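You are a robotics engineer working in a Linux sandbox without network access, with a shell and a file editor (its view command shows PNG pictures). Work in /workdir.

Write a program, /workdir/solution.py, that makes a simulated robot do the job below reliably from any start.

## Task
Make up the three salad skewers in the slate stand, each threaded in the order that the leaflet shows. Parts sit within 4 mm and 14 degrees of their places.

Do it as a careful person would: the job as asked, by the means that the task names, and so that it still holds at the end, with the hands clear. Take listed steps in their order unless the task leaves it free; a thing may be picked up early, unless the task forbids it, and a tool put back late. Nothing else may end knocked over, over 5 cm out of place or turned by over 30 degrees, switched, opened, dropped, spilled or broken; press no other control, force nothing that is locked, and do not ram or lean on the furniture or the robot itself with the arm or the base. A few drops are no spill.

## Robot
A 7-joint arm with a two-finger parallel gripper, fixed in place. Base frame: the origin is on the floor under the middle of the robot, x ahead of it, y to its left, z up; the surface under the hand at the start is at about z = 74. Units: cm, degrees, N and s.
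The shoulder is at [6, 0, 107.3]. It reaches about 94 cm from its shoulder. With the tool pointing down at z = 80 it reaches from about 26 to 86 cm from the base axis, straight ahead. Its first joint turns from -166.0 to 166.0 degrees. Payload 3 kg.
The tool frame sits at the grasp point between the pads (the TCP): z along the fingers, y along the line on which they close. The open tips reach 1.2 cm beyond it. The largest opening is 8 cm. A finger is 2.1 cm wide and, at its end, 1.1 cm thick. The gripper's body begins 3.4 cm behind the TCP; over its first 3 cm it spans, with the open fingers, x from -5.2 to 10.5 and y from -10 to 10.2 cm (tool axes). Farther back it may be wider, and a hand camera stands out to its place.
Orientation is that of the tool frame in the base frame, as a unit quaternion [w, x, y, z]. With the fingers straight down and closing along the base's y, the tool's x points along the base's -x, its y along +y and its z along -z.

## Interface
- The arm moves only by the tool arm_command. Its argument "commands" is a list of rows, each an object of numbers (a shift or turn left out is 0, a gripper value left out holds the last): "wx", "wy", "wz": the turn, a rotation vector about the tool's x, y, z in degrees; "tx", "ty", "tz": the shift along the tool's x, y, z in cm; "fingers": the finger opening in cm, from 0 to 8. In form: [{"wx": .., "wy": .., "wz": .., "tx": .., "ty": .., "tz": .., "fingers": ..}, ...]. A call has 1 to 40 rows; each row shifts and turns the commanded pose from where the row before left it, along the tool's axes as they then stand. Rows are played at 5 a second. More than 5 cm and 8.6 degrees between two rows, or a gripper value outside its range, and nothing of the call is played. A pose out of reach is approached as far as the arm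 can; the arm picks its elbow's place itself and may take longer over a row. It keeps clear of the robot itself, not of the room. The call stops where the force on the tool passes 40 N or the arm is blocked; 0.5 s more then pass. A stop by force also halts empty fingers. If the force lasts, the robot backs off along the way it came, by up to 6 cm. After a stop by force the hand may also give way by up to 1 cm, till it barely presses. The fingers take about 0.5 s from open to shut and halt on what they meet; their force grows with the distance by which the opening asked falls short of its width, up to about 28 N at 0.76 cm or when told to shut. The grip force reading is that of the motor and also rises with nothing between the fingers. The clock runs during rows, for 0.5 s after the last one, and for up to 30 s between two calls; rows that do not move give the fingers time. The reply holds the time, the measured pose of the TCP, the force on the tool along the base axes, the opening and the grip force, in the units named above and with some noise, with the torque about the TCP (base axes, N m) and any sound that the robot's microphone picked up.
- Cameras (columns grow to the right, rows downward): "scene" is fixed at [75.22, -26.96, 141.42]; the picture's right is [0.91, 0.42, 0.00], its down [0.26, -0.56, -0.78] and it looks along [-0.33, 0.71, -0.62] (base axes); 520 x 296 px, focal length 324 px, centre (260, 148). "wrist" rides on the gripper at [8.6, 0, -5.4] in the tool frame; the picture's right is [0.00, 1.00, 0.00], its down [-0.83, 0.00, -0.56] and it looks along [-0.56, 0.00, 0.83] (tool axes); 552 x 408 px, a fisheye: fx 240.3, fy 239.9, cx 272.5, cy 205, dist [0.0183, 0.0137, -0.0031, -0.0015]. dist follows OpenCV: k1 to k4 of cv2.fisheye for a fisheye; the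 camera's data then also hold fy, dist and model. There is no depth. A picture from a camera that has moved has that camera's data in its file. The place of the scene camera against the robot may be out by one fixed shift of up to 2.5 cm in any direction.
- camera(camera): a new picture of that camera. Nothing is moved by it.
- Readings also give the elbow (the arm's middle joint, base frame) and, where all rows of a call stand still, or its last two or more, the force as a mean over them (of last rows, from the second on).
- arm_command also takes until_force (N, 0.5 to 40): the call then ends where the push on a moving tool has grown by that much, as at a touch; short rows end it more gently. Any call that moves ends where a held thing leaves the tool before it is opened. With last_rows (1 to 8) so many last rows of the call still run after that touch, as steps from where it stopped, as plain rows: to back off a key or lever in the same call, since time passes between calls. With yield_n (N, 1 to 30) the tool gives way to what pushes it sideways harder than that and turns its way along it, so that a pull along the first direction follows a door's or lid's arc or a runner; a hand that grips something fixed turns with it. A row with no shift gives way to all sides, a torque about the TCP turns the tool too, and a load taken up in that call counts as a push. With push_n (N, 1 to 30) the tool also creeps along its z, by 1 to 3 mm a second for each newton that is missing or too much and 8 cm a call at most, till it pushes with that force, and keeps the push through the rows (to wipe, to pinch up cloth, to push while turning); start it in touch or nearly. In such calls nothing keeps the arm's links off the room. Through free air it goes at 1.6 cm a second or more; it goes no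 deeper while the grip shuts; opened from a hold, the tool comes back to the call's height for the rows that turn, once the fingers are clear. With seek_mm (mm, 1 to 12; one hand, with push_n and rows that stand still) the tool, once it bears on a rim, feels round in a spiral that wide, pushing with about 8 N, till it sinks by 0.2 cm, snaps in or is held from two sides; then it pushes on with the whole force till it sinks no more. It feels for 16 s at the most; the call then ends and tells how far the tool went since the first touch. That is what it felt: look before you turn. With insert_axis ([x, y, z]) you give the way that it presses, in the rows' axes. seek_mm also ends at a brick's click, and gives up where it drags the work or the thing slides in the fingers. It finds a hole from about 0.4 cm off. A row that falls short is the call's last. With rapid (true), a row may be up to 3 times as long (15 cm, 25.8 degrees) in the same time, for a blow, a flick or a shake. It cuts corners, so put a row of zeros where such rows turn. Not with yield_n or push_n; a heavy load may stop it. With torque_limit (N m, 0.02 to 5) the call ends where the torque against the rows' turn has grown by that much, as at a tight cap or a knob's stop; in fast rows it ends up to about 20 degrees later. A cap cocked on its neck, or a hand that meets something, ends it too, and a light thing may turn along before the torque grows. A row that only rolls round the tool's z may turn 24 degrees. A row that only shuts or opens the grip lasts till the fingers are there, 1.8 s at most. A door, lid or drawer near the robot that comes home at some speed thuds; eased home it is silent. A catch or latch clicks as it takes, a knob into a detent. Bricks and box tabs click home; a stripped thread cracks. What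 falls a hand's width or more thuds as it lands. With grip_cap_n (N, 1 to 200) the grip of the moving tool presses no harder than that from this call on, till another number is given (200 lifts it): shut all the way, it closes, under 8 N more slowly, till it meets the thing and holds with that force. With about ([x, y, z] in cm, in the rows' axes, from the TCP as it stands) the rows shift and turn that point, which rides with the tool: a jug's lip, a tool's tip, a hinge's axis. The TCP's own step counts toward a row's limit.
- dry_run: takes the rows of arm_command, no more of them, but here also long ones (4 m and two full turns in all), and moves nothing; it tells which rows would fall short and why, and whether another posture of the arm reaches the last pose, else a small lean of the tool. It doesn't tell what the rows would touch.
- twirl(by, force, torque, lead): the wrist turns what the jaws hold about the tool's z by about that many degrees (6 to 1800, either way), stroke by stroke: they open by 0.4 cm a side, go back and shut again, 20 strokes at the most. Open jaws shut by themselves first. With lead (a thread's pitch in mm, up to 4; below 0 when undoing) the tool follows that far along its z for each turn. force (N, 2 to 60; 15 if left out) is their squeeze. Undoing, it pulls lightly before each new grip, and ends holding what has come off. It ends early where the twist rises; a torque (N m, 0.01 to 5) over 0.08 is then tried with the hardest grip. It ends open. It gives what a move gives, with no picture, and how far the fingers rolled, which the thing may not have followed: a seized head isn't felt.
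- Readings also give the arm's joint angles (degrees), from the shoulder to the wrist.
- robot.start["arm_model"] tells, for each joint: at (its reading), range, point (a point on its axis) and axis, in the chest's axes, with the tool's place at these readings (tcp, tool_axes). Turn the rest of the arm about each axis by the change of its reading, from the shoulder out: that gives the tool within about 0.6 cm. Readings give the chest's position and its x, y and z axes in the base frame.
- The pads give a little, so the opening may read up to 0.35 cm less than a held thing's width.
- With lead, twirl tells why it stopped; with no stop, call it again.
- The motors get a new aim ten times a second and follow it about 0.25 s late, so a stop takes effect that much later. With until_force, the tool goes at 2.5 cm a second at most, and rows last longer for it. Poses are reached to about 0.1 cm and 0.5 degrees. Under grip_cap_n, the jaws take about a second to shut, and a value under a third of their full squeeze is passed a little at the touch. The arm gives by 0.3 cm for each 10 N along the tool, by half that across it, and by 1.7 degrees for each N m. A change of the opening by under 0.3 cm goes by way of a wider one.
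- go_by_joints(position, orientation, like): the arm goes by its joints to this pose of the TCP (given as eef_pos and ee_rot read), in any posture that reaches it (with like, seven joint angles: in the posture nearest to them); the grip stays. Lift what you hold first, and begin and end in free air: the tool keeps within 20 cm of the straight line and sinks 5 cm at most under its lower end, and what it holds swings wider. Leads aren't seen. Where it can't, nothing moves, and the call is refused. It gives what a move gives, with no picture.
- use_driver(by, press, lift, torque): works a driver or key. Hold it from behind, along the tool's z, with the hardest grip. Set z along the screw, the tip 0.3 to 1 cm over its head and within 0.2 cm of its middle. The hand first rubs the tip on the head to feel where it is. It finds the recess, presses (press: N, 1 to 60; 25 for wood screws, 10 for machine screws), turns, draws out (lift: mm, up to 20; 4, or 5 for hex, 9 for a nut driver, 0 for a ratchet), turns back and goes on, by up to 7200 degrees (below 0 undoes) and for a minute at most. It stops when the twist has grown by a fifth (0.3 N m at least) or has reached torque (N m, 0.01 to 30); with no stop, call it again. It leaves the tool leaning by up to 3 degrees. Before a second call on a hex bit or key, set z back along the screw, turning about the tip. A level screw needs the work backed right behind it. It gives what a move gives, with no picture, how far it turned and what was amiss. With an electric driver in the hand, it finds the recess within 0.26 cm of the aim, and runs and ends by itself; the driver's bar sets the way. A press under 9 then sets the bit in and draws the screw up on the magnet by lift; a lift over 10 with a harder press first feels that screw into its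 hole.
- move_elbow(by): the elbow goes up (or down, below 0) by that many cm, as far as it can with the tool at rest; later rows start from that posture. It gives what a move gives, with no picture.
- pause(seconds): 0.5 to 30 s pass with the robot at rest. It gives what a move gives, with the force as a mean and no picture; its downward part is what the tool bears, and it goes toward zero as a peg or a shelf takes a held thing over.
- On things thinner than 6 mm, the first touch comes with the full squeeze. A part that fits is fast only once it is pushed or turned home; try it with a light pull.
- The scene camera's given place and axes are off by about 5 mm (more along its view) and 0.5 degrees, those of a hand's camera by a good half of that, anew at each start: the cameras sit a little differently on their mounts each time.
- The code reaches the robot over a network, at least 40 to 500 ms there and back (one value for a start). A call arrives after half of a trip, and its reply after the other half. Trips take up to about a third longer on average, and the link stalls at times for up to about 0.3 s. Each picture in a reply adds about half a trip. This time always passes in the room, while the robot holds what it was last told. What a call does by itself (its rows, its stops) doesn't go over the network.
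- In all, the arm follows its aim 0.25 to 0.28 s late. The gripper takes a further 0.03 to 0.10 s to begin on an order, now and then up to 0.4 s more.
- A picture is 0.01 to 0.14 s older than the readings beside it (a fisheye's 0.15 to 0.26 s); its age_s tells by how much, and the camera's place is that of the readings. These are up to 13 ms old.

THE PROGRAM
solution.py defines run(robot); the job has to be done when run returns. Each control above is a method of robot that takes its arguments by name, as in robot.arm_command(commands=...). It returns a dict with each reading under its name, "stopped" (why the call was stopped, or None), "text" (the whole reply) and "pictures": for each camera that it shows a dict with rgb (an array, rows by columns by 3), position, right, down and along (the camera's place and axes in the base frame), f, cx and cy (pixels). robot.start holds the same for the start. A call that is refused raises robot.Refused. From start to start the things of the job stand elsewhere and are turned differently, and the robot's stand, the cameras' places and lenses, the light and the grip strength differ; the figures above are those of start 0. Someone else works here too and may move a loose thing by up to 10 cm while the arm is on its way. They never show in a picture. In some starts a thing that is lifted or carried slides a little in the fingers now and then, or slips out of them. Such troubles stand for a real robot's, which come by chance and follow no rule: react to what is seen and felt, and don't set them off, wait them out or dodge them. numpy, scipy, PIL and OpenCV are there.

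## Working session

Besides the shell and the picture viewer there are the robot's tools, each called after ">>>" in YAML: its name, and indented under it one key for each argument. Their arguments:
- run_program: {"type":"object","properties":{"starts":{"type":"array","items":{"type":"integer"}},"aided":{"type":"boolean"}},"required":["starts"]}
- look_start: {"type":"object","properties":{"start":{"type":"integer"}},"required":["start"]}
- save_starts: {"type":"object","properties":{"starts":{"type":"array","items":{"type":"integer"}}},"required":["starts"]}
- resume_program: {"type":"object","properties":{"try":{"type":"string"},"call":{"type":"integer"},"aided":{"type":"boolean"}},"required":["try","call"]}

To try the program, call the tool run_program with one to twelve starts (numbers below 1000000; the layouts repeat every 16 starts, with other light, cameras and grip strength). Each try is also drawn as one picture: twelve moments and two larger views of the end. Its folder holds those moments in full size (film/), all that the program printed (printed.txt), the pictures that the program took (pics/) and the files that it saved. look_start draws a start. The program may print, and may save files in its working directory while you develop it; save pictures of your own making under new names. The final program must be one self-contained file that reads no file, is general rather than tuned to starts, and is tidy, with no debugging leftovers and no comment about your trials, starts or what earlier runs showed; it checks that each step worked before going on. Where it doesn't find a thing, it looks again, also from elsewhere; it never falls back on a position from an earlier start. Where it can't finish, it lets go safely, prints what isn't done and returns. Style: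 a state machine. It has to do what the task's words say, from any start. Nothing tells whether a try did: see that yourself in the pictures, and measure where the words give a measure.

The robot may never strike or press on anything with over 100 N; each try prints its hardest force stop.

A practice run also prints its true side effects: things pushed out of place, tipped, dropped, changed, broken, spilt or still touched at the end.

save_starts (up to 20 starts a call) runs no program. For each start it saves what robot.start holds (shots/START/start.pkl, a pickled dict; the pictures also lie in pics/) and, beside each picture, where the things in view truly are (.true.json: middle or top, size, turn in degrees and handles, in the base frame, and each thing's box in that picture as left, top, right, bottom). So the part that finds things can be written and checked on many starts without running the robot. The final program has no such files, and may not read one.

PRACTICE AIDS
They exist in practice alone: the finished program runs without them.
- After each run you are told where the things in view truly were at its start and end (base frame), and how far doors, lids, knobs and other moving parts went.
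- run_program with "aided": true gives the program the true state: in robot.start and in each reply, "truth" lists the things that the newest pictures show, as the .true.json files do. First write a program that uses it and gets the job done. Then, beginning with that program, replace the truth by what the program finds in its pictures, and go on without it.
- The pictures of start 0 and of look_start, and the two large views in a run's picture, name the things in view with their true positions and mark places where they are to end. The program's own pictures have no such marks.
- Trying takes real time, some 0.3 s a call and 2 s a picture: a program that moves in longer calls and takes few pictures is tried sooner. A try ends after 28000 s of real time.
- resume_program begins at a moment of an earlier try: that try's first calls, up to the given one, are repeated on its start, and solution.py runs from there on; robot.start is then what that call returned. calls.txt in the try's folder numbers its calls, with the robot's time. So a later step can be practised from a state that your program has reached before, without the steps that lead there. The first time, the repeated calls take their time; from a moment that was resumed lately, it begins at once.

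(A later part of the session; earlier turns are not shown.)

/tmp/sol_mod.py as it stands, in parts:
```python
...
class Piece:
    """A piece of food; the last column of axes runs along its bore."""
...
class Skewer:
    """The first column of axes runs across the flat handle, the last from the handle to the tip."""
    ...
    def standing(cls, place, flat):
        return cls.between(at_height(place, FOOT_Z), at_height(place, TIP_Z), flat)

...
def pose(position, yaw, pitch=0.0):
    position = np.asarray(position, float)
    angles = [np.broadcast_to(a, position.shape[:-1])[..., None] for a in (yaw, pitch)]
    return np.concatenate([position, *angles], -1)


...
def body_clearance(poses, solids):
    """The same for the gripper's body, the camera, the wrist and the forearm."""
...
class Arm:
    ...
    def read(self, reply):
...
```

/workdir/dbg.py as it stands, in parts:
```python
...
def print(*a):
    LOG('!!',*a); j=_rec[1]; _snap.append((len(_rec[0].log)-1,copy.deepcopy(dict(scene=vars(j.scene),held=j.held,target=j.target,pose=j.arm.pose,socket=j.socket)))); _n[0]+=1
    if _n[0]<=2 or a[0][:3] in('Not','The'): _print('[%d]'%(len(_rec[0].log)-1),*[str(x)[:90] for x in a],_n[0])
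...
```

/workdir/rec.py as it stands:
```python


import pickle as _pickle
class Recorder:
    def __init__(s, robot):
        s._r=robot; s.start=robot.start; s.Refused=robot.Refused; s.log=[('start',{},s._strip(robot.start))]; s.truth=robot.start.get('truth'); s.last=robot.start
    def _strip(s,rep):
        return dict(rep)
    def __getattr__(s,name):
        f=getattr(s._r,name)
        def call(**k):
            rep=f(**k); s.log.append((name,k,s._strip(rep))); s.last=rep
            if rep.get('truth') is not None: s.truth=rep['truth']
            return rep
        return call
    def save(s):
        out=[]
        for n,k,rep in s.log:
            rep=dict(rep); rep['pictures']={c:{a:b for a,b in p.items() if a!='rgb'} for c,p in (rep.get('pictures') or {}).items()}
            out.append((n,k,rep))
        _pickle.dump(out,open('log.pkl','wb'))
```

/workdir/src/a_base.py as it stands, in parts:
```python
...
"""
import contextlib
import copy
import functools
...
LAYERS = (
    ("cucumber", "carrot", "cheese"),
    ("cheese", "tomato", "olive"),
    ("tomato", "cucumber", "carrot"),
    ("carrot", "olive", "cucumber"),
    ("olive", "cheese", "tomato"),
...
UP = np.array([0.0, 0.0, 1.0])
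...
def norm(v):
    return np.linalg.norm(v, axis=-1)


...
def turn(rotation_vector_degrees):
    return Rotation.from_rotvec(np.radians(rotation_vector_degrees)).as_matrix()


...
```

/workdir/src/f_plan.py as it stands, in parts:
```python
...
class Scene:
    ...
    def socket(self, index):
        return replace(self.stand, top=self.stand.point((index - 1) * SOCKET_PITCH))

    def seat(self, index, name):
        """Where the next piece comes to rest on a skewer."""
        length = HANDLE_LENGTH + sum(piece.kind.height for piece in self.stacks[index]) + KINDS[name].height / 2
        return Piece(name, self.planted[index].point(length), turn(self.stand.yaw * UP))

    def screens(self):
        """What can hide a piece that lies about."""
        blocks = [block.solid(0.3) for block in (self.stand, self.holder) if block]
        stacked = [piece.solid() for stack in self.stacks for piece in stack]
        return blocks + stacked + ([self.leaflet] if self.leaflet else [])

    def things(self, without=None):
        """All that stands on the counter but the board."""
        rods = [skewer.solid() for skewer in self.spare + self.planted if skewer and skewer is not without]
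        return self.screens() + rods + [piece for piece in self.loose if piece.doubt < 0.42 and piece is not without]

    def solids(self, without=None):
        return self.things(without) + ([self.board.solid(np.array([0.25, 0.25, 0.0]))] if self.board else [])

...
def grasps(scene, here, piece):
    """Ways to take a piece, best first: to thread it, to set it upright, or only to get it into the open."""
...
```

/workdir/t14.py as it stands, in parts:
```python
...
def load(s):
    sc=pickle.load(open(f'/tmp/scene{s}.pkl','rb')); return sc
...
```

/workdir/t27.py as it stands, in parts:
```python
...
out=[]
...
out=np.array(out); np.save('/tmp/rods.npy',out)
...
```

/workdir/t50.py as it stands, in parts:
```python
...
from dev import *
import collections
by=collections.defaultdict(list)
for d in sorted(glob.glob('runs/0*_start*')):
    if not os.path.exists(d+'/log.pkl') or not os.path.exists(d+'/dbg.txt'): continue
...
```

View /workdir/v/o.png

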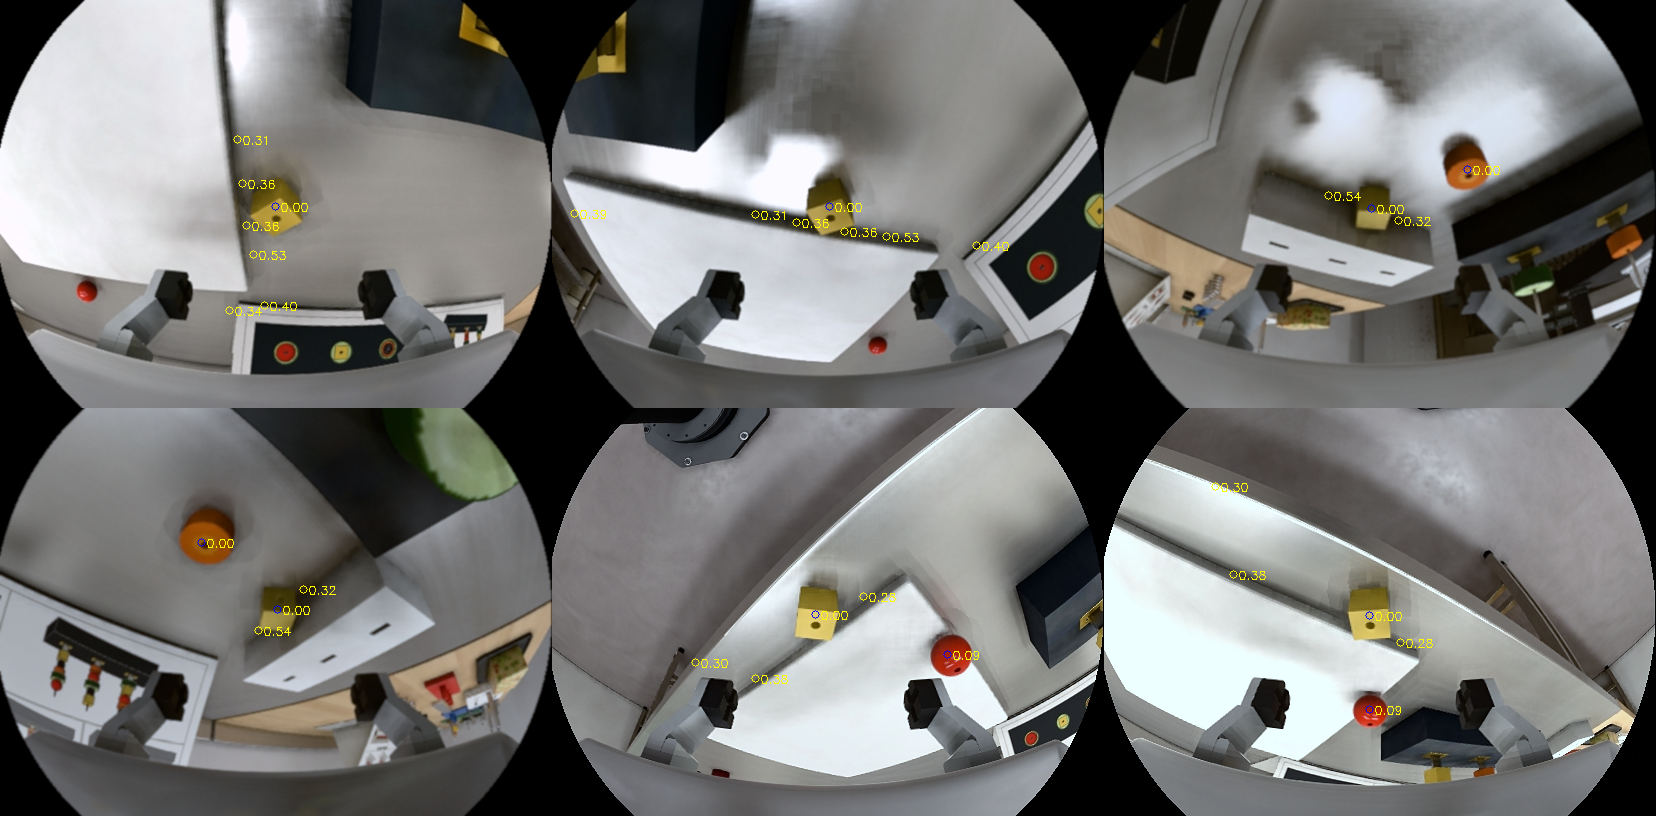

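```bash
cd /workdir && python - <<'E'
def sub(p,old,new):
    s=open(p).read(); assert s.count(old)==1,(p,old,s.count(old)); open(p,'w').write(s.replace(old,new))
f='src/f_plan.py'
sub(f,'''        return self.screens() + rods + [piece for piece in self.loose if piece.doubt < 0.42 and piece is not without]
''','''        return self.screens() + rods + [piece for piece in self.likely() if piece is not without]
''')
sub(f,'''    def things(self, without=None):
''','''    def likely(self):
        """The loose pieces that are plainly there, and as many doubtful ones as are still wanted."""
        wanted = collections.Counter(name for layer in LAYERS for name in layer)
        wanted.subtract(piece.name for stack in self.stacks for piece in stack)
        for piece in sorted(self.loose, key=lambda piece: piece.doubt):
            if piece.doubt < (0.42 if wanted[piece.name] > 0 else 0.2):
                wanted[piece.name] -= 1
                yield piece

    def things(self, without=None):
''')
sub('src/a_base.py','import contextlib\n','import collections\nimport contextlib\n')
E
cat > t52.py <<'E'
# true layouts -> /tmp/true{s}.pkl ; grasps with a full stand
from dev import *
S.LOG=lambda *a:None
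NAMES={'cucumber':'cucumber','carrot':'carrot','cheese':'cheese','tomato':'tomato','olive':'olive'}
def full(sc):
    sc.spare=[]; sc.planted=[Skewer.standing(sc.socket(k).top,sc.stand.along) for k in range(3)]; sc.stacks=[[],[],[]]
    for L in LAYERS:
        for k in range(3): sc.stacks[k].append(sc.seat(k,L[k]))
def layout(s):
    sc=pickle.load(open(f'/tmp/scene{s}.pkl','rb')); out=[]
    ds=[d for d in sorted(glob.glob('runs/0*_start*')) if int(d.split('start')[1])%16==s and os.path.exists(d+'/log.pkl') and int(d[5:8])>=9]
    for d in ds:
        for n,k,rep in pickle.load(open(d+'/log.pkl','rb'))[:170]:
            for t in rep.get('truth') or []:
                nm=[x for x in NAMES if x in t['name']]; c=np.array(t['centre'])
                if nm and c[2]<76.8 and 'chunk' in t['name']+'chunk'*any(w in t['name'] for w in('cube','cherry','black olive')) and not any(norm(p.middle-c)<1.5 for p in out) and any(norm((q.middle-c)[:2])<1.5 for q in sc.loose):
                    out.append(Piece(nm[0],c,turn(t['yaw']*UP)@turn([t['tilt'],0,0])))
    sc.loose=out; return sc
if __name__=='__main__':
  for s in range(16):
    sc=layout(s); pickle.dump(sc,open(f'/tmp/true{s}.pkl','wb')); full(sc); line=[]
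    for p in sc.loose:
        u,v=(p.middle-sc.stand.top)@sc.stand.along,(p.middle-sc.stand.top)@sc.stand.across; D=np.hypot(max(abs(u)-8,0),v)
        if D<14:
            G=grasps(sc,pose([40,40,95],45,0),p)
            line.append('%s uv %.1f %.1f D %.1f tilt %d -> %s'%(p.name,u,v,D,p.tilt,'NONE' if not G else 'yaw %.0f pitch %.0f put %.0f room %.1f'%(*G[0].pose[3:],G[0].put_pitch,body_clearance(G[0].pose[None],sc.solids(p))[0])))
    print(s,len(sc.loose),*line,sep='\n     ' if line else ' ')
E
python t52.py
```

```text
0
     14
     olive uv 20.7 3.9 D 13.3 tilt 0 -> yaw 15 pitch -5 put nan room 2.2
     cheese uv 6.2 7.9 D 7.9 tilt 0 -> yaw 12 pitch -25 put nan room 0.7
1
     15
     cucumber uv 8.3 8.4 D 8.4 tilt 0 -> yaw 75 pitch -15 put nan room 0.4
     tomato uv 18.4 8.0 D 13.1 tilt 0 -> yaw 45 pitch -5 put nan room 2.3
     tomato uv 18.5 -5.0 D 11.7 tilt 0 -> yaw 90 pitch -5 put nan room 2.6
2
     13
     carrot uv -11.4 9.3 D 9.9 tilt 0 -> yaw 105 pitch -5 put nan room 0.4
     olive uv -3.8 -10.4 D 10.4 tilt 0 -> yaw 45 pitch 0 put nan room 2.2
     tomato uv 7.1 10.7 D 10.7 tilt 0 -> yaw 15 pitch -15 put nan room 1.7
     cheese uv 15.8 10.4 D 13.0 tilt 0 -> yaw -8 pitch -5 put nan room 1.6
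3
     14
     tomato uv 2.5 -7.3 D 7.3 tilt 0 -> yaw 45 pitch 5 put nan room 0.9
     tomato uv 19.6 3.0 D 12.0 tilt 0 -> yaw 0 pitch -5 put nan room 2.6
     cucumber uv 19.9 -4.4 D 12.7 tilt 0 -> yaw 75 pitch 0 put nan room 2.3
     carrot uv 9.7 -9.4 D 9.6 tilt 0 -> yaw 60 pitch 0 put nan room 1.8
4
     14
     cucumber uv 9.9 7.4 D 7.7 tilt 0 -> yaw 210 pitch 5 put nan room 1.2
     cheese uv 3.9 10.4 D 10.4 tilt 0 -> yaw 60 pitch -20 put nan room 1.2
     olive uv 7.8 12.7 D 12.7 tilt 0 -> yaw 0 pitch -5 put nan room 1.9
5
     15
     olive uv 15.2 3.3 D 7.9 tilt 0 -> yaw 150 pitch 5 put nan room 1.3
     cucumber uv 9.3 8.4 D 8.5 tilt 0 -> yaw 75 pitch -15 put nan room 0.7
6
     13
     cheese uv 8.9 -13.0 D 13.1 tilt 0 -> yaw 25 pitch -5 put nan room 2.8
     carrot uv 10.3 -7.2 D 7.6 tilt 0 -> yaw 45 pitch 0 put nan room 0.6
     carrot uv 20.4 -0.7 D 12.4 tilt 0 -> yaw 0 pitch -5 put nan room 2.2
7
     15
     cheese uv 2.7 9.7 D 9.7 tilt 0 -> yaw -29 pitch -25 put nan room 1.6
     tomato uv 8.3 -10.3 D 10.3 tilt 0 -> yaw 45 pitch 0 put nan room 0.4
     cheese uv 12.9 -10.9 D 11.9 tilt 0 -> yaw 16 pitch -5 put nan room 1.4
8
     14
     cucumber uv 8.7 13.7 D 13.7 tilt 0 -> yaw 45 pitch -5 put nan room 1.9
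     tomato uv 14.5 -0.8 D 6.5 tilt 42 -> yaw 132 pitch 5 put 5 room 0.7
     olive uv 5.2 6.8 D 6.8 tilt 0 -> yaw 225 pitch 5 put nan room 0.5
9
     13
     cheese uv 11.0 8.0 D 8.6 tilt 0 -> yaw 215 pitch 5 put nan room 1.7
     tomato uv 2.4 12.5 D 12.5 tilt 0 -> yaw 75 pitch -5 put nan room 2.1
     carrot uv 6.7 -8.6 D 8.6 tilt 0 -> yaw 45 pitch 0 put nan room 1.4
10
     15
     cucumber uv -4.0 8.6 D 8.6 tilt 0 -> yaw 45 pitch -5 put nan room 0.5
     cheese uv 16.0 -8.1 D 11.4 tilt 0 -> yaw 61 pitch -5 put nan room 1.3
     tomato uv 12.9 10.5 D 11.6 tilt 0 -> yaw 60 pitch -5 put nan room 1.9
     carrot uv -0.5 -8.2 D 8.2 tilt 0 -> yaw 45 pitch 5 put nan room 1.8
     cucumber uv 2.6 8.7 D 8.7 tilt 0 -> yaw 60 pitch -15 put nan room 0.5
11
     13
     cucumber uv 9.8 7.4 D 7.6 tilt 0 -> yaw 210 pitch 5 put nan room 1.1
     tomato uv 13.4 12.9 D 14.0 tilt 0 -> yaw 75 pitch 0 put nan room 1.4
12
     15
     cheese uv 5.2 -6.6 D 6.6 tilt 0 -> NONE
     carrot uv 19.5 4.0 D 12.2 tilt 0 -> yaw 15 pitch -5 put nan room 2.4
13
     15
     cucumber uv 15.9 -8.0 D 11.3 tilt 0 -> yaw 120 pitch 0 put nan room 1.6
     cheese uv 19.4 6.7 D 13.3 tilt 0 -> yaw 45 pitch -10 put nan room 2.3
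     carrot uv -8.0 9.8 D 9.8 tilt 0 -> yaw 15 pitch -10 put nan room 1.1
     carrot uv 14.6 9.4 D 11.5 tilt 0 -> yaw 45 pitch -10 put nan room 1.2
14
     13
     olive uv 16.8 -10.6 D 13.8 tilt 0 -> yaw 90 pitch 0 put nan room 1.7
     carrot uv 16.3 -5.7 D 10.1 tilt 89 -> yaw 96 pitch 5 put 5 room 1.1
15
     13
     cucumber uv 16.1 9.0 D 12.1 tilt 0 -> yaw -30 pitch -5 put nan room 2.1
     olive uv -2.5 -12.0 D 12.0 tilt 0 -> yaw 30 pitch -5 put nan room 2.1
     carrot uv 13.0 -7.5 D 9.0 tilt 0 -> yaw 60 pitch -5 put nan room 1.1
     olive uv 3.3 -9.3 D 9.3 tilt 0 -> yaw 45 pitch -5 put nan room 1.3
```

```bash
cd /workdir; ls; wc -l src/*.py; cat mk.sh; cat src/a_base.py
```

```text
cache.pkl
cache.py
cal0.py
dbg.py
dev.py
e1.py
e2.py
e3.py
e4.py
e5.py
e6.py
e7.py
e8.py
e9.py
geo.py
inject.py
leaf_all.py
lib0.py
mk.sh
pics
rec.py
rect.py
runs
shots
solution.py
src
src_015
start0
t1.py
t10.py
t11.py
t12.py
t13.py
t14.py
t15.py
t16.py
t17.py
t18.py
t19.py
t2.py
t20.py
t21.py
t22.py
t23.py
t24.py
t25.py
t26.py
t27.py
t28.py
t29.py
t3.py
t30.py
t31.py
t32.py
t33.py
t34.py
t35.py
t36.py
t37.py
t38.py
t39.py
t4.py
t40.py
t41.py
t42.py
t43.py
t44.py
t45.py
t46.py
t47.py
t48.py
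t49.py
t5.py
t50.py
t51.py
t52.py
t6.py
t7.py
t8.py
t9.py
tile.py
v
  286 src/a_base.py
  106 src/b_stand.py
  108 src/c_survey.py
  327 src/d_fine.py
  247 src/e_arm.py
  214 src/f_plan.py
  426 src/g_job.py
 1714 total
cat src/*.py rec.py "$@" > solution.py
"""Make up three salad skewers in the slate stand, in the order of the leaflet.

Units are cm, degrees and N, in the robot's base frame.
"""
import collections
import contextlib
import copy
import functools
import itertools
from dataclasses import dataclass, field, replace

import cv2
import numpy as np
from scipy import ndimage
from scipy.optimize import least_squares
from scipy.spatial.transform import Rotation

# The leaflet: steps 3 to 7, each from the left skewer to the right one.
LAYERS = (
    ("cucumber", "carrot", "cheese"),
    ("cheese", "tomato", "olive"),
    ("tomato", "cucumber", "carrot"),
    ("carrot", "olive", "cucumber"),
    ("olive", "cheese", "tomato"),
)

COUNTER_Z = 74.0
STAND_SIZE = (24.8, 7.8, 3.2)
PLATE_SIZE = (2.8, 1.6)
PLATE_HEIGHT = 3.3
SOCKET_PITCH = 8.0
BOARD_SIZE = (29.7, 29.7, 1.2)
HOLDER_SIZE = (14.0, 6.0, 3.4)
HOLDER_PITCH = 4.5
LEAFLET_SIZE = (42.0, 30.0)
LEAFLET_LEAN = 30.0
PANEL_SIZE = (18.3, 5.8)            # the leaflet's black view from above
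PANEL_PLACE = (10.0, -10.5)         # from the leaflet's middle
PANEL_Z = COUNTER_Z + 4.4
SKEWER_LENGTH = 15.0
HANDLE_LENGTH = 4.0
FOOT_Z = COUNTER_Z + 1.0            # of a skewer in the holder or in the stand
TIP_Z = FOOT_Z + SKEWER_LENGTH
ROD_RADIUS = 0.15
ROD_FACET = 11.25                   # from the handle's faces to the nearest flats of the 16-sided rod

UP = np.array([0.0, 0.0, 1.0])


# ---------------------------------------------------------------- geometry

def unit(v):
    v = np.asarray(v, float)
    return v / (np.linalg.norm(v, axis=-1, keepdims=True) + 1e-12)


def norm(v):
    return np.linalg.norm(v, axis=-1)


def heading(degrees):
    a = np.radians(degrees)
    return np.stack([np.cos(a), np.sin(a), np.zeros_like(a)], -1)


def bearing(v):
    return float(np.degrees(np.arctan2(v[1], v[0])))


def wrap(angle, period=360.0):
    return (angle + period / 2) % period - period / 2


def turn(rotation_vector_degrees):
    return Rotation.from_rotvec(np.radians(rotation_vector_degrees)).as_matrix()


def moved(thing, origin, axes):
    """A thing that is given in a frame with this origin and these axes, in the outer frame."""
    return replace(thing, middle=origin + axes @ thing.middle, axes=axes @ thing.axes)


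def at_height(point, z):
    return np.array([point[0], point[1], z], float)


def ramp(x, none, full):
    return np.clip((x - none) / (full - none), 0, 1)


def grid(us, vs):
    u, v = np.meshgrid(us, vs)
    return u[..., None], v[..., None]


def span(half, step):
    n = int(round(half / step))
    return np.arange(-n, n + 1) * step


def combinations(*values):
    """One array for each list of values; together they run through all combinations."""
    return [a.ravel() for a in np.meshgrid(*values, indexing="ij")]


def best_on_grid(score, guess, halves, steps, rivals=8):
    """The values with the highest score(values, fineness): a coarse grid, then finer ones around its peaks."""
    def scores_around(middle, halves, fineness):
        tries = middle + np.stack(combinations(*map(span, halves, steps * fineness)), -1)
        parts = np.array_split(tries, len(tries) // 2000 + 1)
        return tries, np.concatenate([score(part, fineness) for part in parts])

    steps = np.array(steps, float)
    coarse, heights = scores_around(np.array(guess, float), halves, 1.0)
    results = []
    for _ in range(rivals):
        best = coarse[heights.argmax()]
        heights[(np.abs(coarse - best) < 2.5 * steps).all(1)] = -np.inf
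        for fineness in (1 / 3, 1 / 9):
            tries, scores = scores_around(best, 3 * fineness * steps, fineness)
            best = tries[scores.argmax()]
        results.append((best, scores.max()))
    return max(results, key=lambda result: result[1])


@dataclass
class Solid:
    """A box that is in the way of the hand or of the eye."""
    middle: np.ndarray
    axes: np.ndarray
    half: np.ndarray

    def distance(self, points):
        q = np.abs((points - self.middle) @ self.axes) - self.half
        return norm(np.maximum(q, 0)) + np.minimum(q.max(-1), 0)

    def hides(self, points, eye):
        start = (eye - self.middle) @ self.axes
        way = (points - eye) @ self.axes + 1e-9
        a, b = (-self.half - start) / way, (self.half - start) / way
        enter, leave = np.minimum(a, b).max(-1), np.maximum(a, b).min(-1)
        return (enter < leave) & (enter < 1) & (leave > 0)


@dataclass
class Block:
    """An upright box, given by the middle of its top face."""
    top: np.ndarray
    yaw: float
    size: tuple

    @property
    def along(self):
        return heading(self.yaw)

    @property
    def across(self):
        return heading(self.yaw + 90)

    def point(self, u, v=0.0):
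        return self.top + u * self.along + v * self.across

    def solid(self, margin=0.0):
        half = np.array(self.size) / 2
        return Solid(self.top - half[2] * UP, np.array([self.along, self.across, UP]).T, half + margin)

    def outside(self, points):
        """How far points lie outside its outline, seen from above; below 0 inside."""
        d = np.asarray(points) - self.top
        u = np.abs(d @ self.along) - self.size[0] / 2
        v = np.abs(d @ self.across) - self.size[1] / 2
        return np.hypot(np.maximum(u, 0), np.maximum(v, 0)) + np.minimum(np.maximum(u, v), 0)


# ---------------------------------------------------------------- pictures

class View:
    """A picture with its camera's place; mount is the correction of that place."""

    def __init__(self, data, mount=None, gap=8.0):
        self.gap = gap
        self.raw = np.asarray(data["rgb"])[..., :3]
        self.focal = np.array([data["f"], data.get("fy", data["f"])], float)
        self.centre = np.array([data["cx"], data["cy"]], float)
        self.dist = np.array(data["dist"], float) if data.get("model") == "fisheye" else None
        u, _, vt = np.linalg.svd(np.array([data["right"], data["down"], data["along"]], float).T)
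        self.given = np.array(data["position"], float), u @ vt
        self.correct(np.zeros(6) if mount is None else mount)
        self.rgb = self.white_balanced()
        self.hsv = hsv(self.rgb)
        self.tints = {}

    def correct(self, mount):
        origin, axes = self.given
        self.origin = origin + axes @ mount[:3]
        self.axes = axes @ turn(mount[3:])

    def relative_to(self, origin, axes):
        """The same picture, with the camera's place given in another frame."""
        view = copy.copy(self)
        view.origin, view.axes = (self.origin - origin) @ axes, axes.T @ self.axes
        return view

    def white_balanced(self):
        rgb = self.raw.astype(np.float32)
        pixels = rgb[::3, ::3].reshape(-1, 3)
        high, low = pixels.max(1), pixels.min(1)
        grey = pixels[(high > 70) & (high < 245) & (high - low < 0.33 * high)]
        if len(grey) < 200:
            return rgb
        cast = np.median(grey / grey.mean(1, keepdims=True), axis=0)
        return rgb / cast.astype(np.float32)

    def bend(self, angle):
        return 1 + np.polyval(np.r_[self.dist[::-1], 0], angle * angle)

    def project(self, points):
        q = (np.asarray(points, float) - self.origin) @ self.axes
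        if self.dist is None:
            scale = 1 / np.maximum(q[..., 2], 1e-3)
        else:
            r = np.hypot(q[..., 0], q[..., 1]) + 1e-9
            angle = np.minimum(np.arctan2(r, q[..., 2]), 1.6)
            scale = angle * self.bend(angle) / r
        return q[..., :2] * scale[..., None] * self.focal + self.centre

    def ray(self, pixels):
        xy = (np.asarray(pixels, float) - self.centre) / self.focal
        r = norm(xy) + 1e-9
        if self.dist is None:
            angle = np.arctan(r)
        else:
            angle = r
            for _ in range(6):
                angle = r / self.bend(angle)
        q = np.concatenate([xy * (np.sin(angle) / r)[..., None], np.cos(angle)[..., None]], -1)
        return q @ self.axes.T

    def on_level(self, pixels, z):
        rays = self.ray(pixels)
        return self.origin + rays * ((z - self.origin[2]) / np.minimum(rays[..., 2], -1e-3))[..., None]

    def shows_pixels(self, uv):
        """Inside the lens's circle and clear of the hand."""
        height, width = self.raw.shape[:2]
        inside = (uv[..., 0] > 1) & (uv[..., 0] < width - 2) & (uv[..., 1] > 1) & (uv[..., 1] < height - 2)
        if self.dist is None:
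            return inside
        x, y = np.moveaxis((uv - self.centre) / self.focal, -1, 0)
        return inside & (x * x + y * y < 1.22) & (y < 0.55) & ((y < 0.23) | (np.abs(x) < 0.042 * self.gap))

    def shows(self, points):
        return self.shows_pixels(self.project(points))

    def sample(self, points, image=None, smooth=False):
        return read_pixels(self.rgb if image is None else image, self.project(points), smooth)

    def tint(self, name):
        if name not in self.tints:
            self.tints[name] = KINDS[name].tint(self).astype(np.float32)
        return self.tints[name]


def read_pixels(image, pixels, smooth=False):
    flat = pixels.reshape(-1, 2).astype(np.float32)
    padded = np.concatenate([flat, np.zeros((-len(flat) % 512, 2), np.float32)]).reshape(-1, 512, 2)
    values = cv2.remap(image, padded, None, cv2.INTER_CUBIC if smooth else cv2.INTER_LINEAR)
    return values.reshape((-1,) + image.shape[2:])[:len(flat)].reshape(pixels.shape[:-1] + image.shape[2:])


def hsv(rgb):
    """Hue in degrees from -60 to 300, saturation from 0 to 1, and value."""
    flat = np.maximum(np.asarray(rgb, np.float32), 0).reshape(-1, 1, 3)
    h, s, v = np.moveaxis(cv2.cvtColor(flat, cv2.COLOR_RGB2HSV).reshape(np.shape(rgb)), -1, 0)
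    return np.where(h > 300, h - 360, h), s, v


def blobs(mask, least=1):
    """The pixels (column, row) of each connected patch of a mask."""
    labels, _ = ndimage.label(mask)
    found = []
    for k, box in enumerate(ndimage.find_objects(labels), 1):
        rows, cols = np.nonzero(labels[box] == k)
        if len(rows) >= least:
            found.append(np.stack([cols + box[1].start, rows + box[0].start], 1))
    return found
```

```bash
cd /workdir; cat src/f_plan.py
```

```text
# ---------------------------------------------------------------- what is known of the counter

class Scene:
    def __init__(self):
        self.stand = self.board = self.holder = self.leaflet = None
        self.spare = []                     # skewers in the holder
        self.planted = [None] * 3           # skewers in the stand, from the left
        self.stacks = [[], [], []]          # the pieces on each of them
        self.approved = [False] * 3         # whether each was seen to be complete and upright
        self.loose = []                     # pieces that lie about

    def is_mapped(self):
        return all((self.stand, self.board, self.holder, self.leaflet))

    def socket(self, index):
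        return replace(self.stand, top=self.stand.point((index - 1) * SOCKET_PITCH))

    def seat(self, index, name):
        """Where the next piece comes to rest on a skewer."""
        length = HANDLE_LENGTH + sum(piece.kind.height for piece in self.stacks[index]) + KINDS[name].height / 2
        return Piece(name, self.planted[index].point(length), turn(self.stand.yaw * UP))

    def screens(self):
        """What can hide a piece that lies about."""
        blocks = [block.solid(0.3) for block in (self.stand, self.holder) if block]
        stacked = [piece.solid() for stack in self.stacks for piece in stack]
        return blocks + stacked + ([self.leaflet] if self.leaflet else [])

    def likely(self):
        """The loose pieces that are plainly there, and as many doubtful ones as are still wanted."""
        wanted = collections.Counter(name for layer in LAYERS for name in layer)
        wanted.subtract(piece.name for stack in self.stacks for piece in stack)
        for piece in sorted(self.loose, key=lambda piece: piece.doubt):
            if piece.doubt < (0.42 if wanted[piece.name] > 0 else 0.2):
                wanted[piece.name] -= 1
                yield piece

    def things(self, without=None):
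        """All that stands on the counter but the board."""
        rods = [skewer.solid() for skewer in self.spare + self.planted if skewer and skewer is not without]
        return self.screens() + rods + [piece for piece in self.likely() if piece is not without]

    def solids(self, without=None):
        return self.things(without) + ([self.board.solid(np.array([0.25, 0.25, 0.0]))] if self.board else [])

    def note(self, seen):
        """Add pieces that a close look shows for the first time; the stand's reflection looks like an olive."""
        for piece in seen:
            known = any(old.name == piece.name and norm(old.middle - piece.middle) < 1.5 for old in self.loose)
            mirrored = piece.name == "olive" and min(self.stand.outside(piece.middle), self.holder.outside(piece.middle)) < 4
            if piece.doubt < 0.4 and not known and not mirrored:
                self.loose.append(replace(piece, tries=1))

    def make_room(self, piece):
        """Correct the rough places of neighbours that seem to overlap a measured piece."""
        for other in self.loose:
            apart, least = at_height(other.middle - piece.middle, 0), other.kind.radius + piece.kind.radius
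            if other is not piece and norm(apart) < least:
                other.middle = other.middle + unit(apart) * (least - norm(apart))

    def rested(self, piece):
        """Where a measured piece is if it doesn't reach into the counter or the board."""
        points = piece.surface()
        floor = np.where(self.board.outside(points) < -0.3, self.board.top[2], COUNTER_Z)
        return piece.middle + np.clip((floor - points[:, 2]).max(), 0, 0.3) * UP

    def spot(self, views, middle, half):
        found = spot_pieces(views, middle, self.stand.yaw, half, self.board, self.screens())
        return [Piece(name, place, doubt=1 - score) for name, place, score in found]


# ---------------------------------------------------------------- plans

YAWS = np.arange(0, 360, 15.0)
PITCH_RANGE = (-50.0, 30.0)         # in which the fingertips reach the counter before the body does
THREADING_PITCH = (-26.0, 6.0)      # at which the camera sees both the held piece's bore and the rod
RIGHTS_ITSELF = 14.0                # a piece that is set down leaning by no more than this


def route(here, goal, solids, load):
    """Up, across and down, as low as is clear; None if there is no such way."""
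    for z in np.arange(max(here[2], goal[2]), 114, 2.0):
        a, b = (within_reach(raised(p, z - p[2]), 0) for p in (here, goal))
        line = np.linspace(a, b, 9)
        direct = np.allclose(within_reach(line, 0), line, atol=0.2) and wrist_bend(line).min() > 2
        way = [a, b] if direct else [a, *within_reach(pose(line[::2, :3], line[::2, 3]), 4), b]
        path = np.vstack([way[0], *(poses_between(p, q, 1.5, 6) for p, q in zip(way, way[1:]))])
        if min(body_clearance(path, solids).min(), tool_clearance(path, load, solids).min()) > 1.2:
            return [p for p, q in zip(way + [goal], [here] + way) if norm(p - q) > 0.01] or [goal]
    return None


def strain(poses, here, solids):
    """The cost of poses for long turns, tight room and a stretched arm; infinite where they are no good."""
    room, length = body_clearance(poses, solids), stretch(poses)
    cost = (np.abs(poses[:, 3] - here[3]) / 200 + 2 * ramp(room, 2.0, 0.3) + ramp(wrist_bend(poses), 15, 3)
            + ramp(length, REACH - 3, REACH) + 8 * ramp(length, REACH, FULL_STRETCH))
    return np.where(reachable(poses) & (room > 0.3), cost, np.inf)


def ranked(poses, costs, count=8):
    """The indices of the cheapest poses that differ from each other."""
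    costs, best = costs.copy(), []
    while len(best) < count and len(costs) and np.isfinite(costs.min()):
        best.append(costs.argmin())
        costs[norm((poses - poses[best[-1]]) / [3, 3, 3, 10, 4]) < 1] = np.inf
    return best


def lookouts(scene, here, target, taken):
    """Poses for a close look at a target, best first, from other sides than the views taken."""
    poses = np.vstack([looking_at(target, YAWS, pitch, distance)
                       for pitch, distance in ((20, 15), (5, 13), (-10, 15), (-25, 15), (20, 24), (0, 26), (-20, 26))])
    axes = tool_axes(poses[:, 3], poses[:, 4])
    eyes = poses[:, :3] + axes @ CAMERA_PLACE
    sight = unit(target - eyes)
    steepness = 0.78 if len(taken) < 2 else 0.62
    cost = strain(poses, here, scene.solids()) + norm(target - eyes) / 4 + 10 * np.abs(sight[:, 2] + steepness)
    if taken:
        sides = np.array([bearing(target - view.origin) for view in taken])
        apart = np.abs(wrap(np.degrees(np.arctan2(sight[:, 1], sight[:, 0]))[:, None] - sides)).min(1)
        cost += np.where(apart < 90, ((90 - apart) / 30) ** 2, (apart - 90) / 20)
    hidden = [any(screen.hides(target - 0.7 * UP, eye) for screen in scene.screens()) for eye in eyes]
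    clear = (tool_clearance(poses, finger_points(8), scene.solids()) > 1.5) & (body_clearance(poses, scene.solids()) > 1.5)
    seen_at = (sight[:, None] @ axes)[:, 0]
    off_centre = np.degrees(norm(seen_at - CAMERA_SIGHT))
    cost[~clear | (seen_at[:, 0] < -0.68) | (off_centre > 28)] = np.inf
    return poses[ranked(poses, cost + off_centre / 15 + 10 * np.array(hidden))]


@dataclass
class Grasp:
    pose: np.ndarray
    opening: float
    put_pitch: float        # at which the piece is set down first; NaN if it can go straight to its skewer


def fingertip_drop(pitch):
    """How far the fingertips reach below the TCP."""
    return 1.2 * np.cos(np.radians(pitch)) + 1.05 * np.abs(np.sin(np.radians(pitch)))


def grasp_yaws(piece):
    if piece.kind.shape == "cube":
        level = piece.axes[:, np.abs(piece.axes[2]).argmin()]
        return bearing(level) + np.arange(0, 360, 90.0)
    if piece.tilt < 8:
        return YAWS
    return bearing(piece.bore) + (YAWS if piece.kind.shape == "ball" else np.arange(0, 360, 90.0))


def grasps(scene, here, piece):
    """Ways to take a piece, best first: to thread it, to set it upright, or only to get it into the open."""
    kind = piece.kind
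    has_flanks = kind.shape == "cube" or (kind.shape == "disc" and piece.tilt < 8)
    deepest = 0.65 + kind.height / 2 if has_flanks else 1.0
    yaw, play, pitch, x, z = combinations(grasp_yaws(piece), (1.2, 0.6), np.arange(PITCH_RANGE[0], PITCH_RANGE[1] + 1, 5),
                                          span(0.6, 0.2), np.arange(0, deepest + 0.01, 0.1))
    place = np.stack([x, 0 * x, z], -1)
    poses = pose_with(place, piece.middle, yaw, pitch)
    width = piece.width(heading(yaw + 90))
    bore = piece.bore @ tool_axes(yaw, pitch)
    put = np.clip(upright_pitch(bore), *PITCH_RANGE)
    lean = np.degrees(np.arccos(np.minimum(np.abs((tool_axes(yaw, put)[:, 2] * bore).sum(1)), 1)))
    fall = fingertip_drop(put) + 0.1 - kind.height / 2 + (tool_axes(yaw, put)[:, 2] * place).sum(1)
    direct = (piece.tilt < 8) & (pitch > THREADING_PITCH[0]) & (pitch < THREADING_PITCH[1])
    rights = lean < RIGHTS_ITSELF
    put = np.select([direct, rights], [np.nan, put], pitch)
    cost = np.select([direct, rights], [np.abs(pitch + 5) / 15, 8 + lean / 3 + 8 * np.maximum(fall, 0)], 24 + np.abs(pitch) / 15)
    cost += 2 * (z + np.abs(x) - play) + 6 * np.maximum(z - 1, 0) + 6 * np.maximum(np.abs(x) - 0.4, 0)
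    cost += np.abs(poses[:, 3] - here[3]) / 200
    usable = (reachable(poses) & (width < 2 * kind.radius + 0.25)
              & (poses[:, 2] - fingertip_drop(pitch) > piece.surface()[:, 2].min() - 0.1))

    things, solids = scene.things(without=piece), scene.solids(without=piece)
    totals = np.full(len(cost), np.inf)
    order = np.flatnonzero(usable)[cost[usable].argsort()]
    for first in range(0, len(order), 300):
        part = order[first:first + 300]
        if cost[part[0]] > totals.min() + 1:
            break
        fingers = finger_points(width[part], width[part] + play[part])
        free = tool_clearance(poses[part], fingers, solids) > 0.12
        if free.any():
            part, aside = part[free], tool_clearance(poses[part[free]], fingers[free], things, floor=0.0)
            totals[part] = cost[part] + 5 * ramp(aside, 1.0, 0.1) + strain(poses[part], here, solids)
    return [Grasp(poses[i], width[i] + play[i], put[i]) for i in ranked(poses, totals)]


def resting_poses(scene, here, held, pitch):
    """Poses that set a held piece down on an open part of the board, best first."""
    u, v, yaw = combinations(span(10, 2.5), span(10, 2.5), YAWS)
    spots = scene.board.point(u[:, None], v[:, None])
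    piece = moved(held, np.zeros(3), tool_axes(0.0, pitch))
    poses = pose_with(held.middle, spots, yaw, pitch)
    poses[:, 2] = scene.board.top[2] + max(-piece.surface()[:, 2].min(), fingertip_drop(pitch) + 0.05)
    room = ball_clearance(spots[:, None] + UP, 0.0, scene.things(), floor=0.0)
    cost = (strain(poses, here, scene.solids()) + 6 * ramp(room, 7, 2) + ramp(scene.board.outside(spots), -8, -4)
            + np.abs(norm((spots - SHOULDER)[:, :2]) - 55) / 6)
    cost[tool_clearance(poses, finger_points(2, 6), scene.things(), floor=0.0) < 1.0] = np.inf
    if piece.tilt > RIGHTS_ITSELF:          # it will still lie, so there must be room to tip it up afterwards
        tipping = [pose_with(0.6 * UP, spots + UP, yaw + bearing(piece.bore) + side, steep)
                   for side in (0, 180) for steep in PITCH_RANGE]
        cost += np.min([strain(grips, here, scene.solids()) for grips in tipping], 0).clip(max=20)
    return poses[ranked(poses, cost)]


def threading_depth(scene, level, seat):
    """How far a piece can be led down from the pose at which its lower face is level with the tip."""
    depths = np.arange(seat.kind.height + 0.8, TIP_Z - seat.middle[2] + seat.kind.height / 2 - 0.3, 0.1)
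    clear = body_clearance(np.array([raised(level, -depth) for depth in depths]), scene.solids()) > 0.3
    return depths[max(np.cumprod(clear).sum() - 1, 0)]
```

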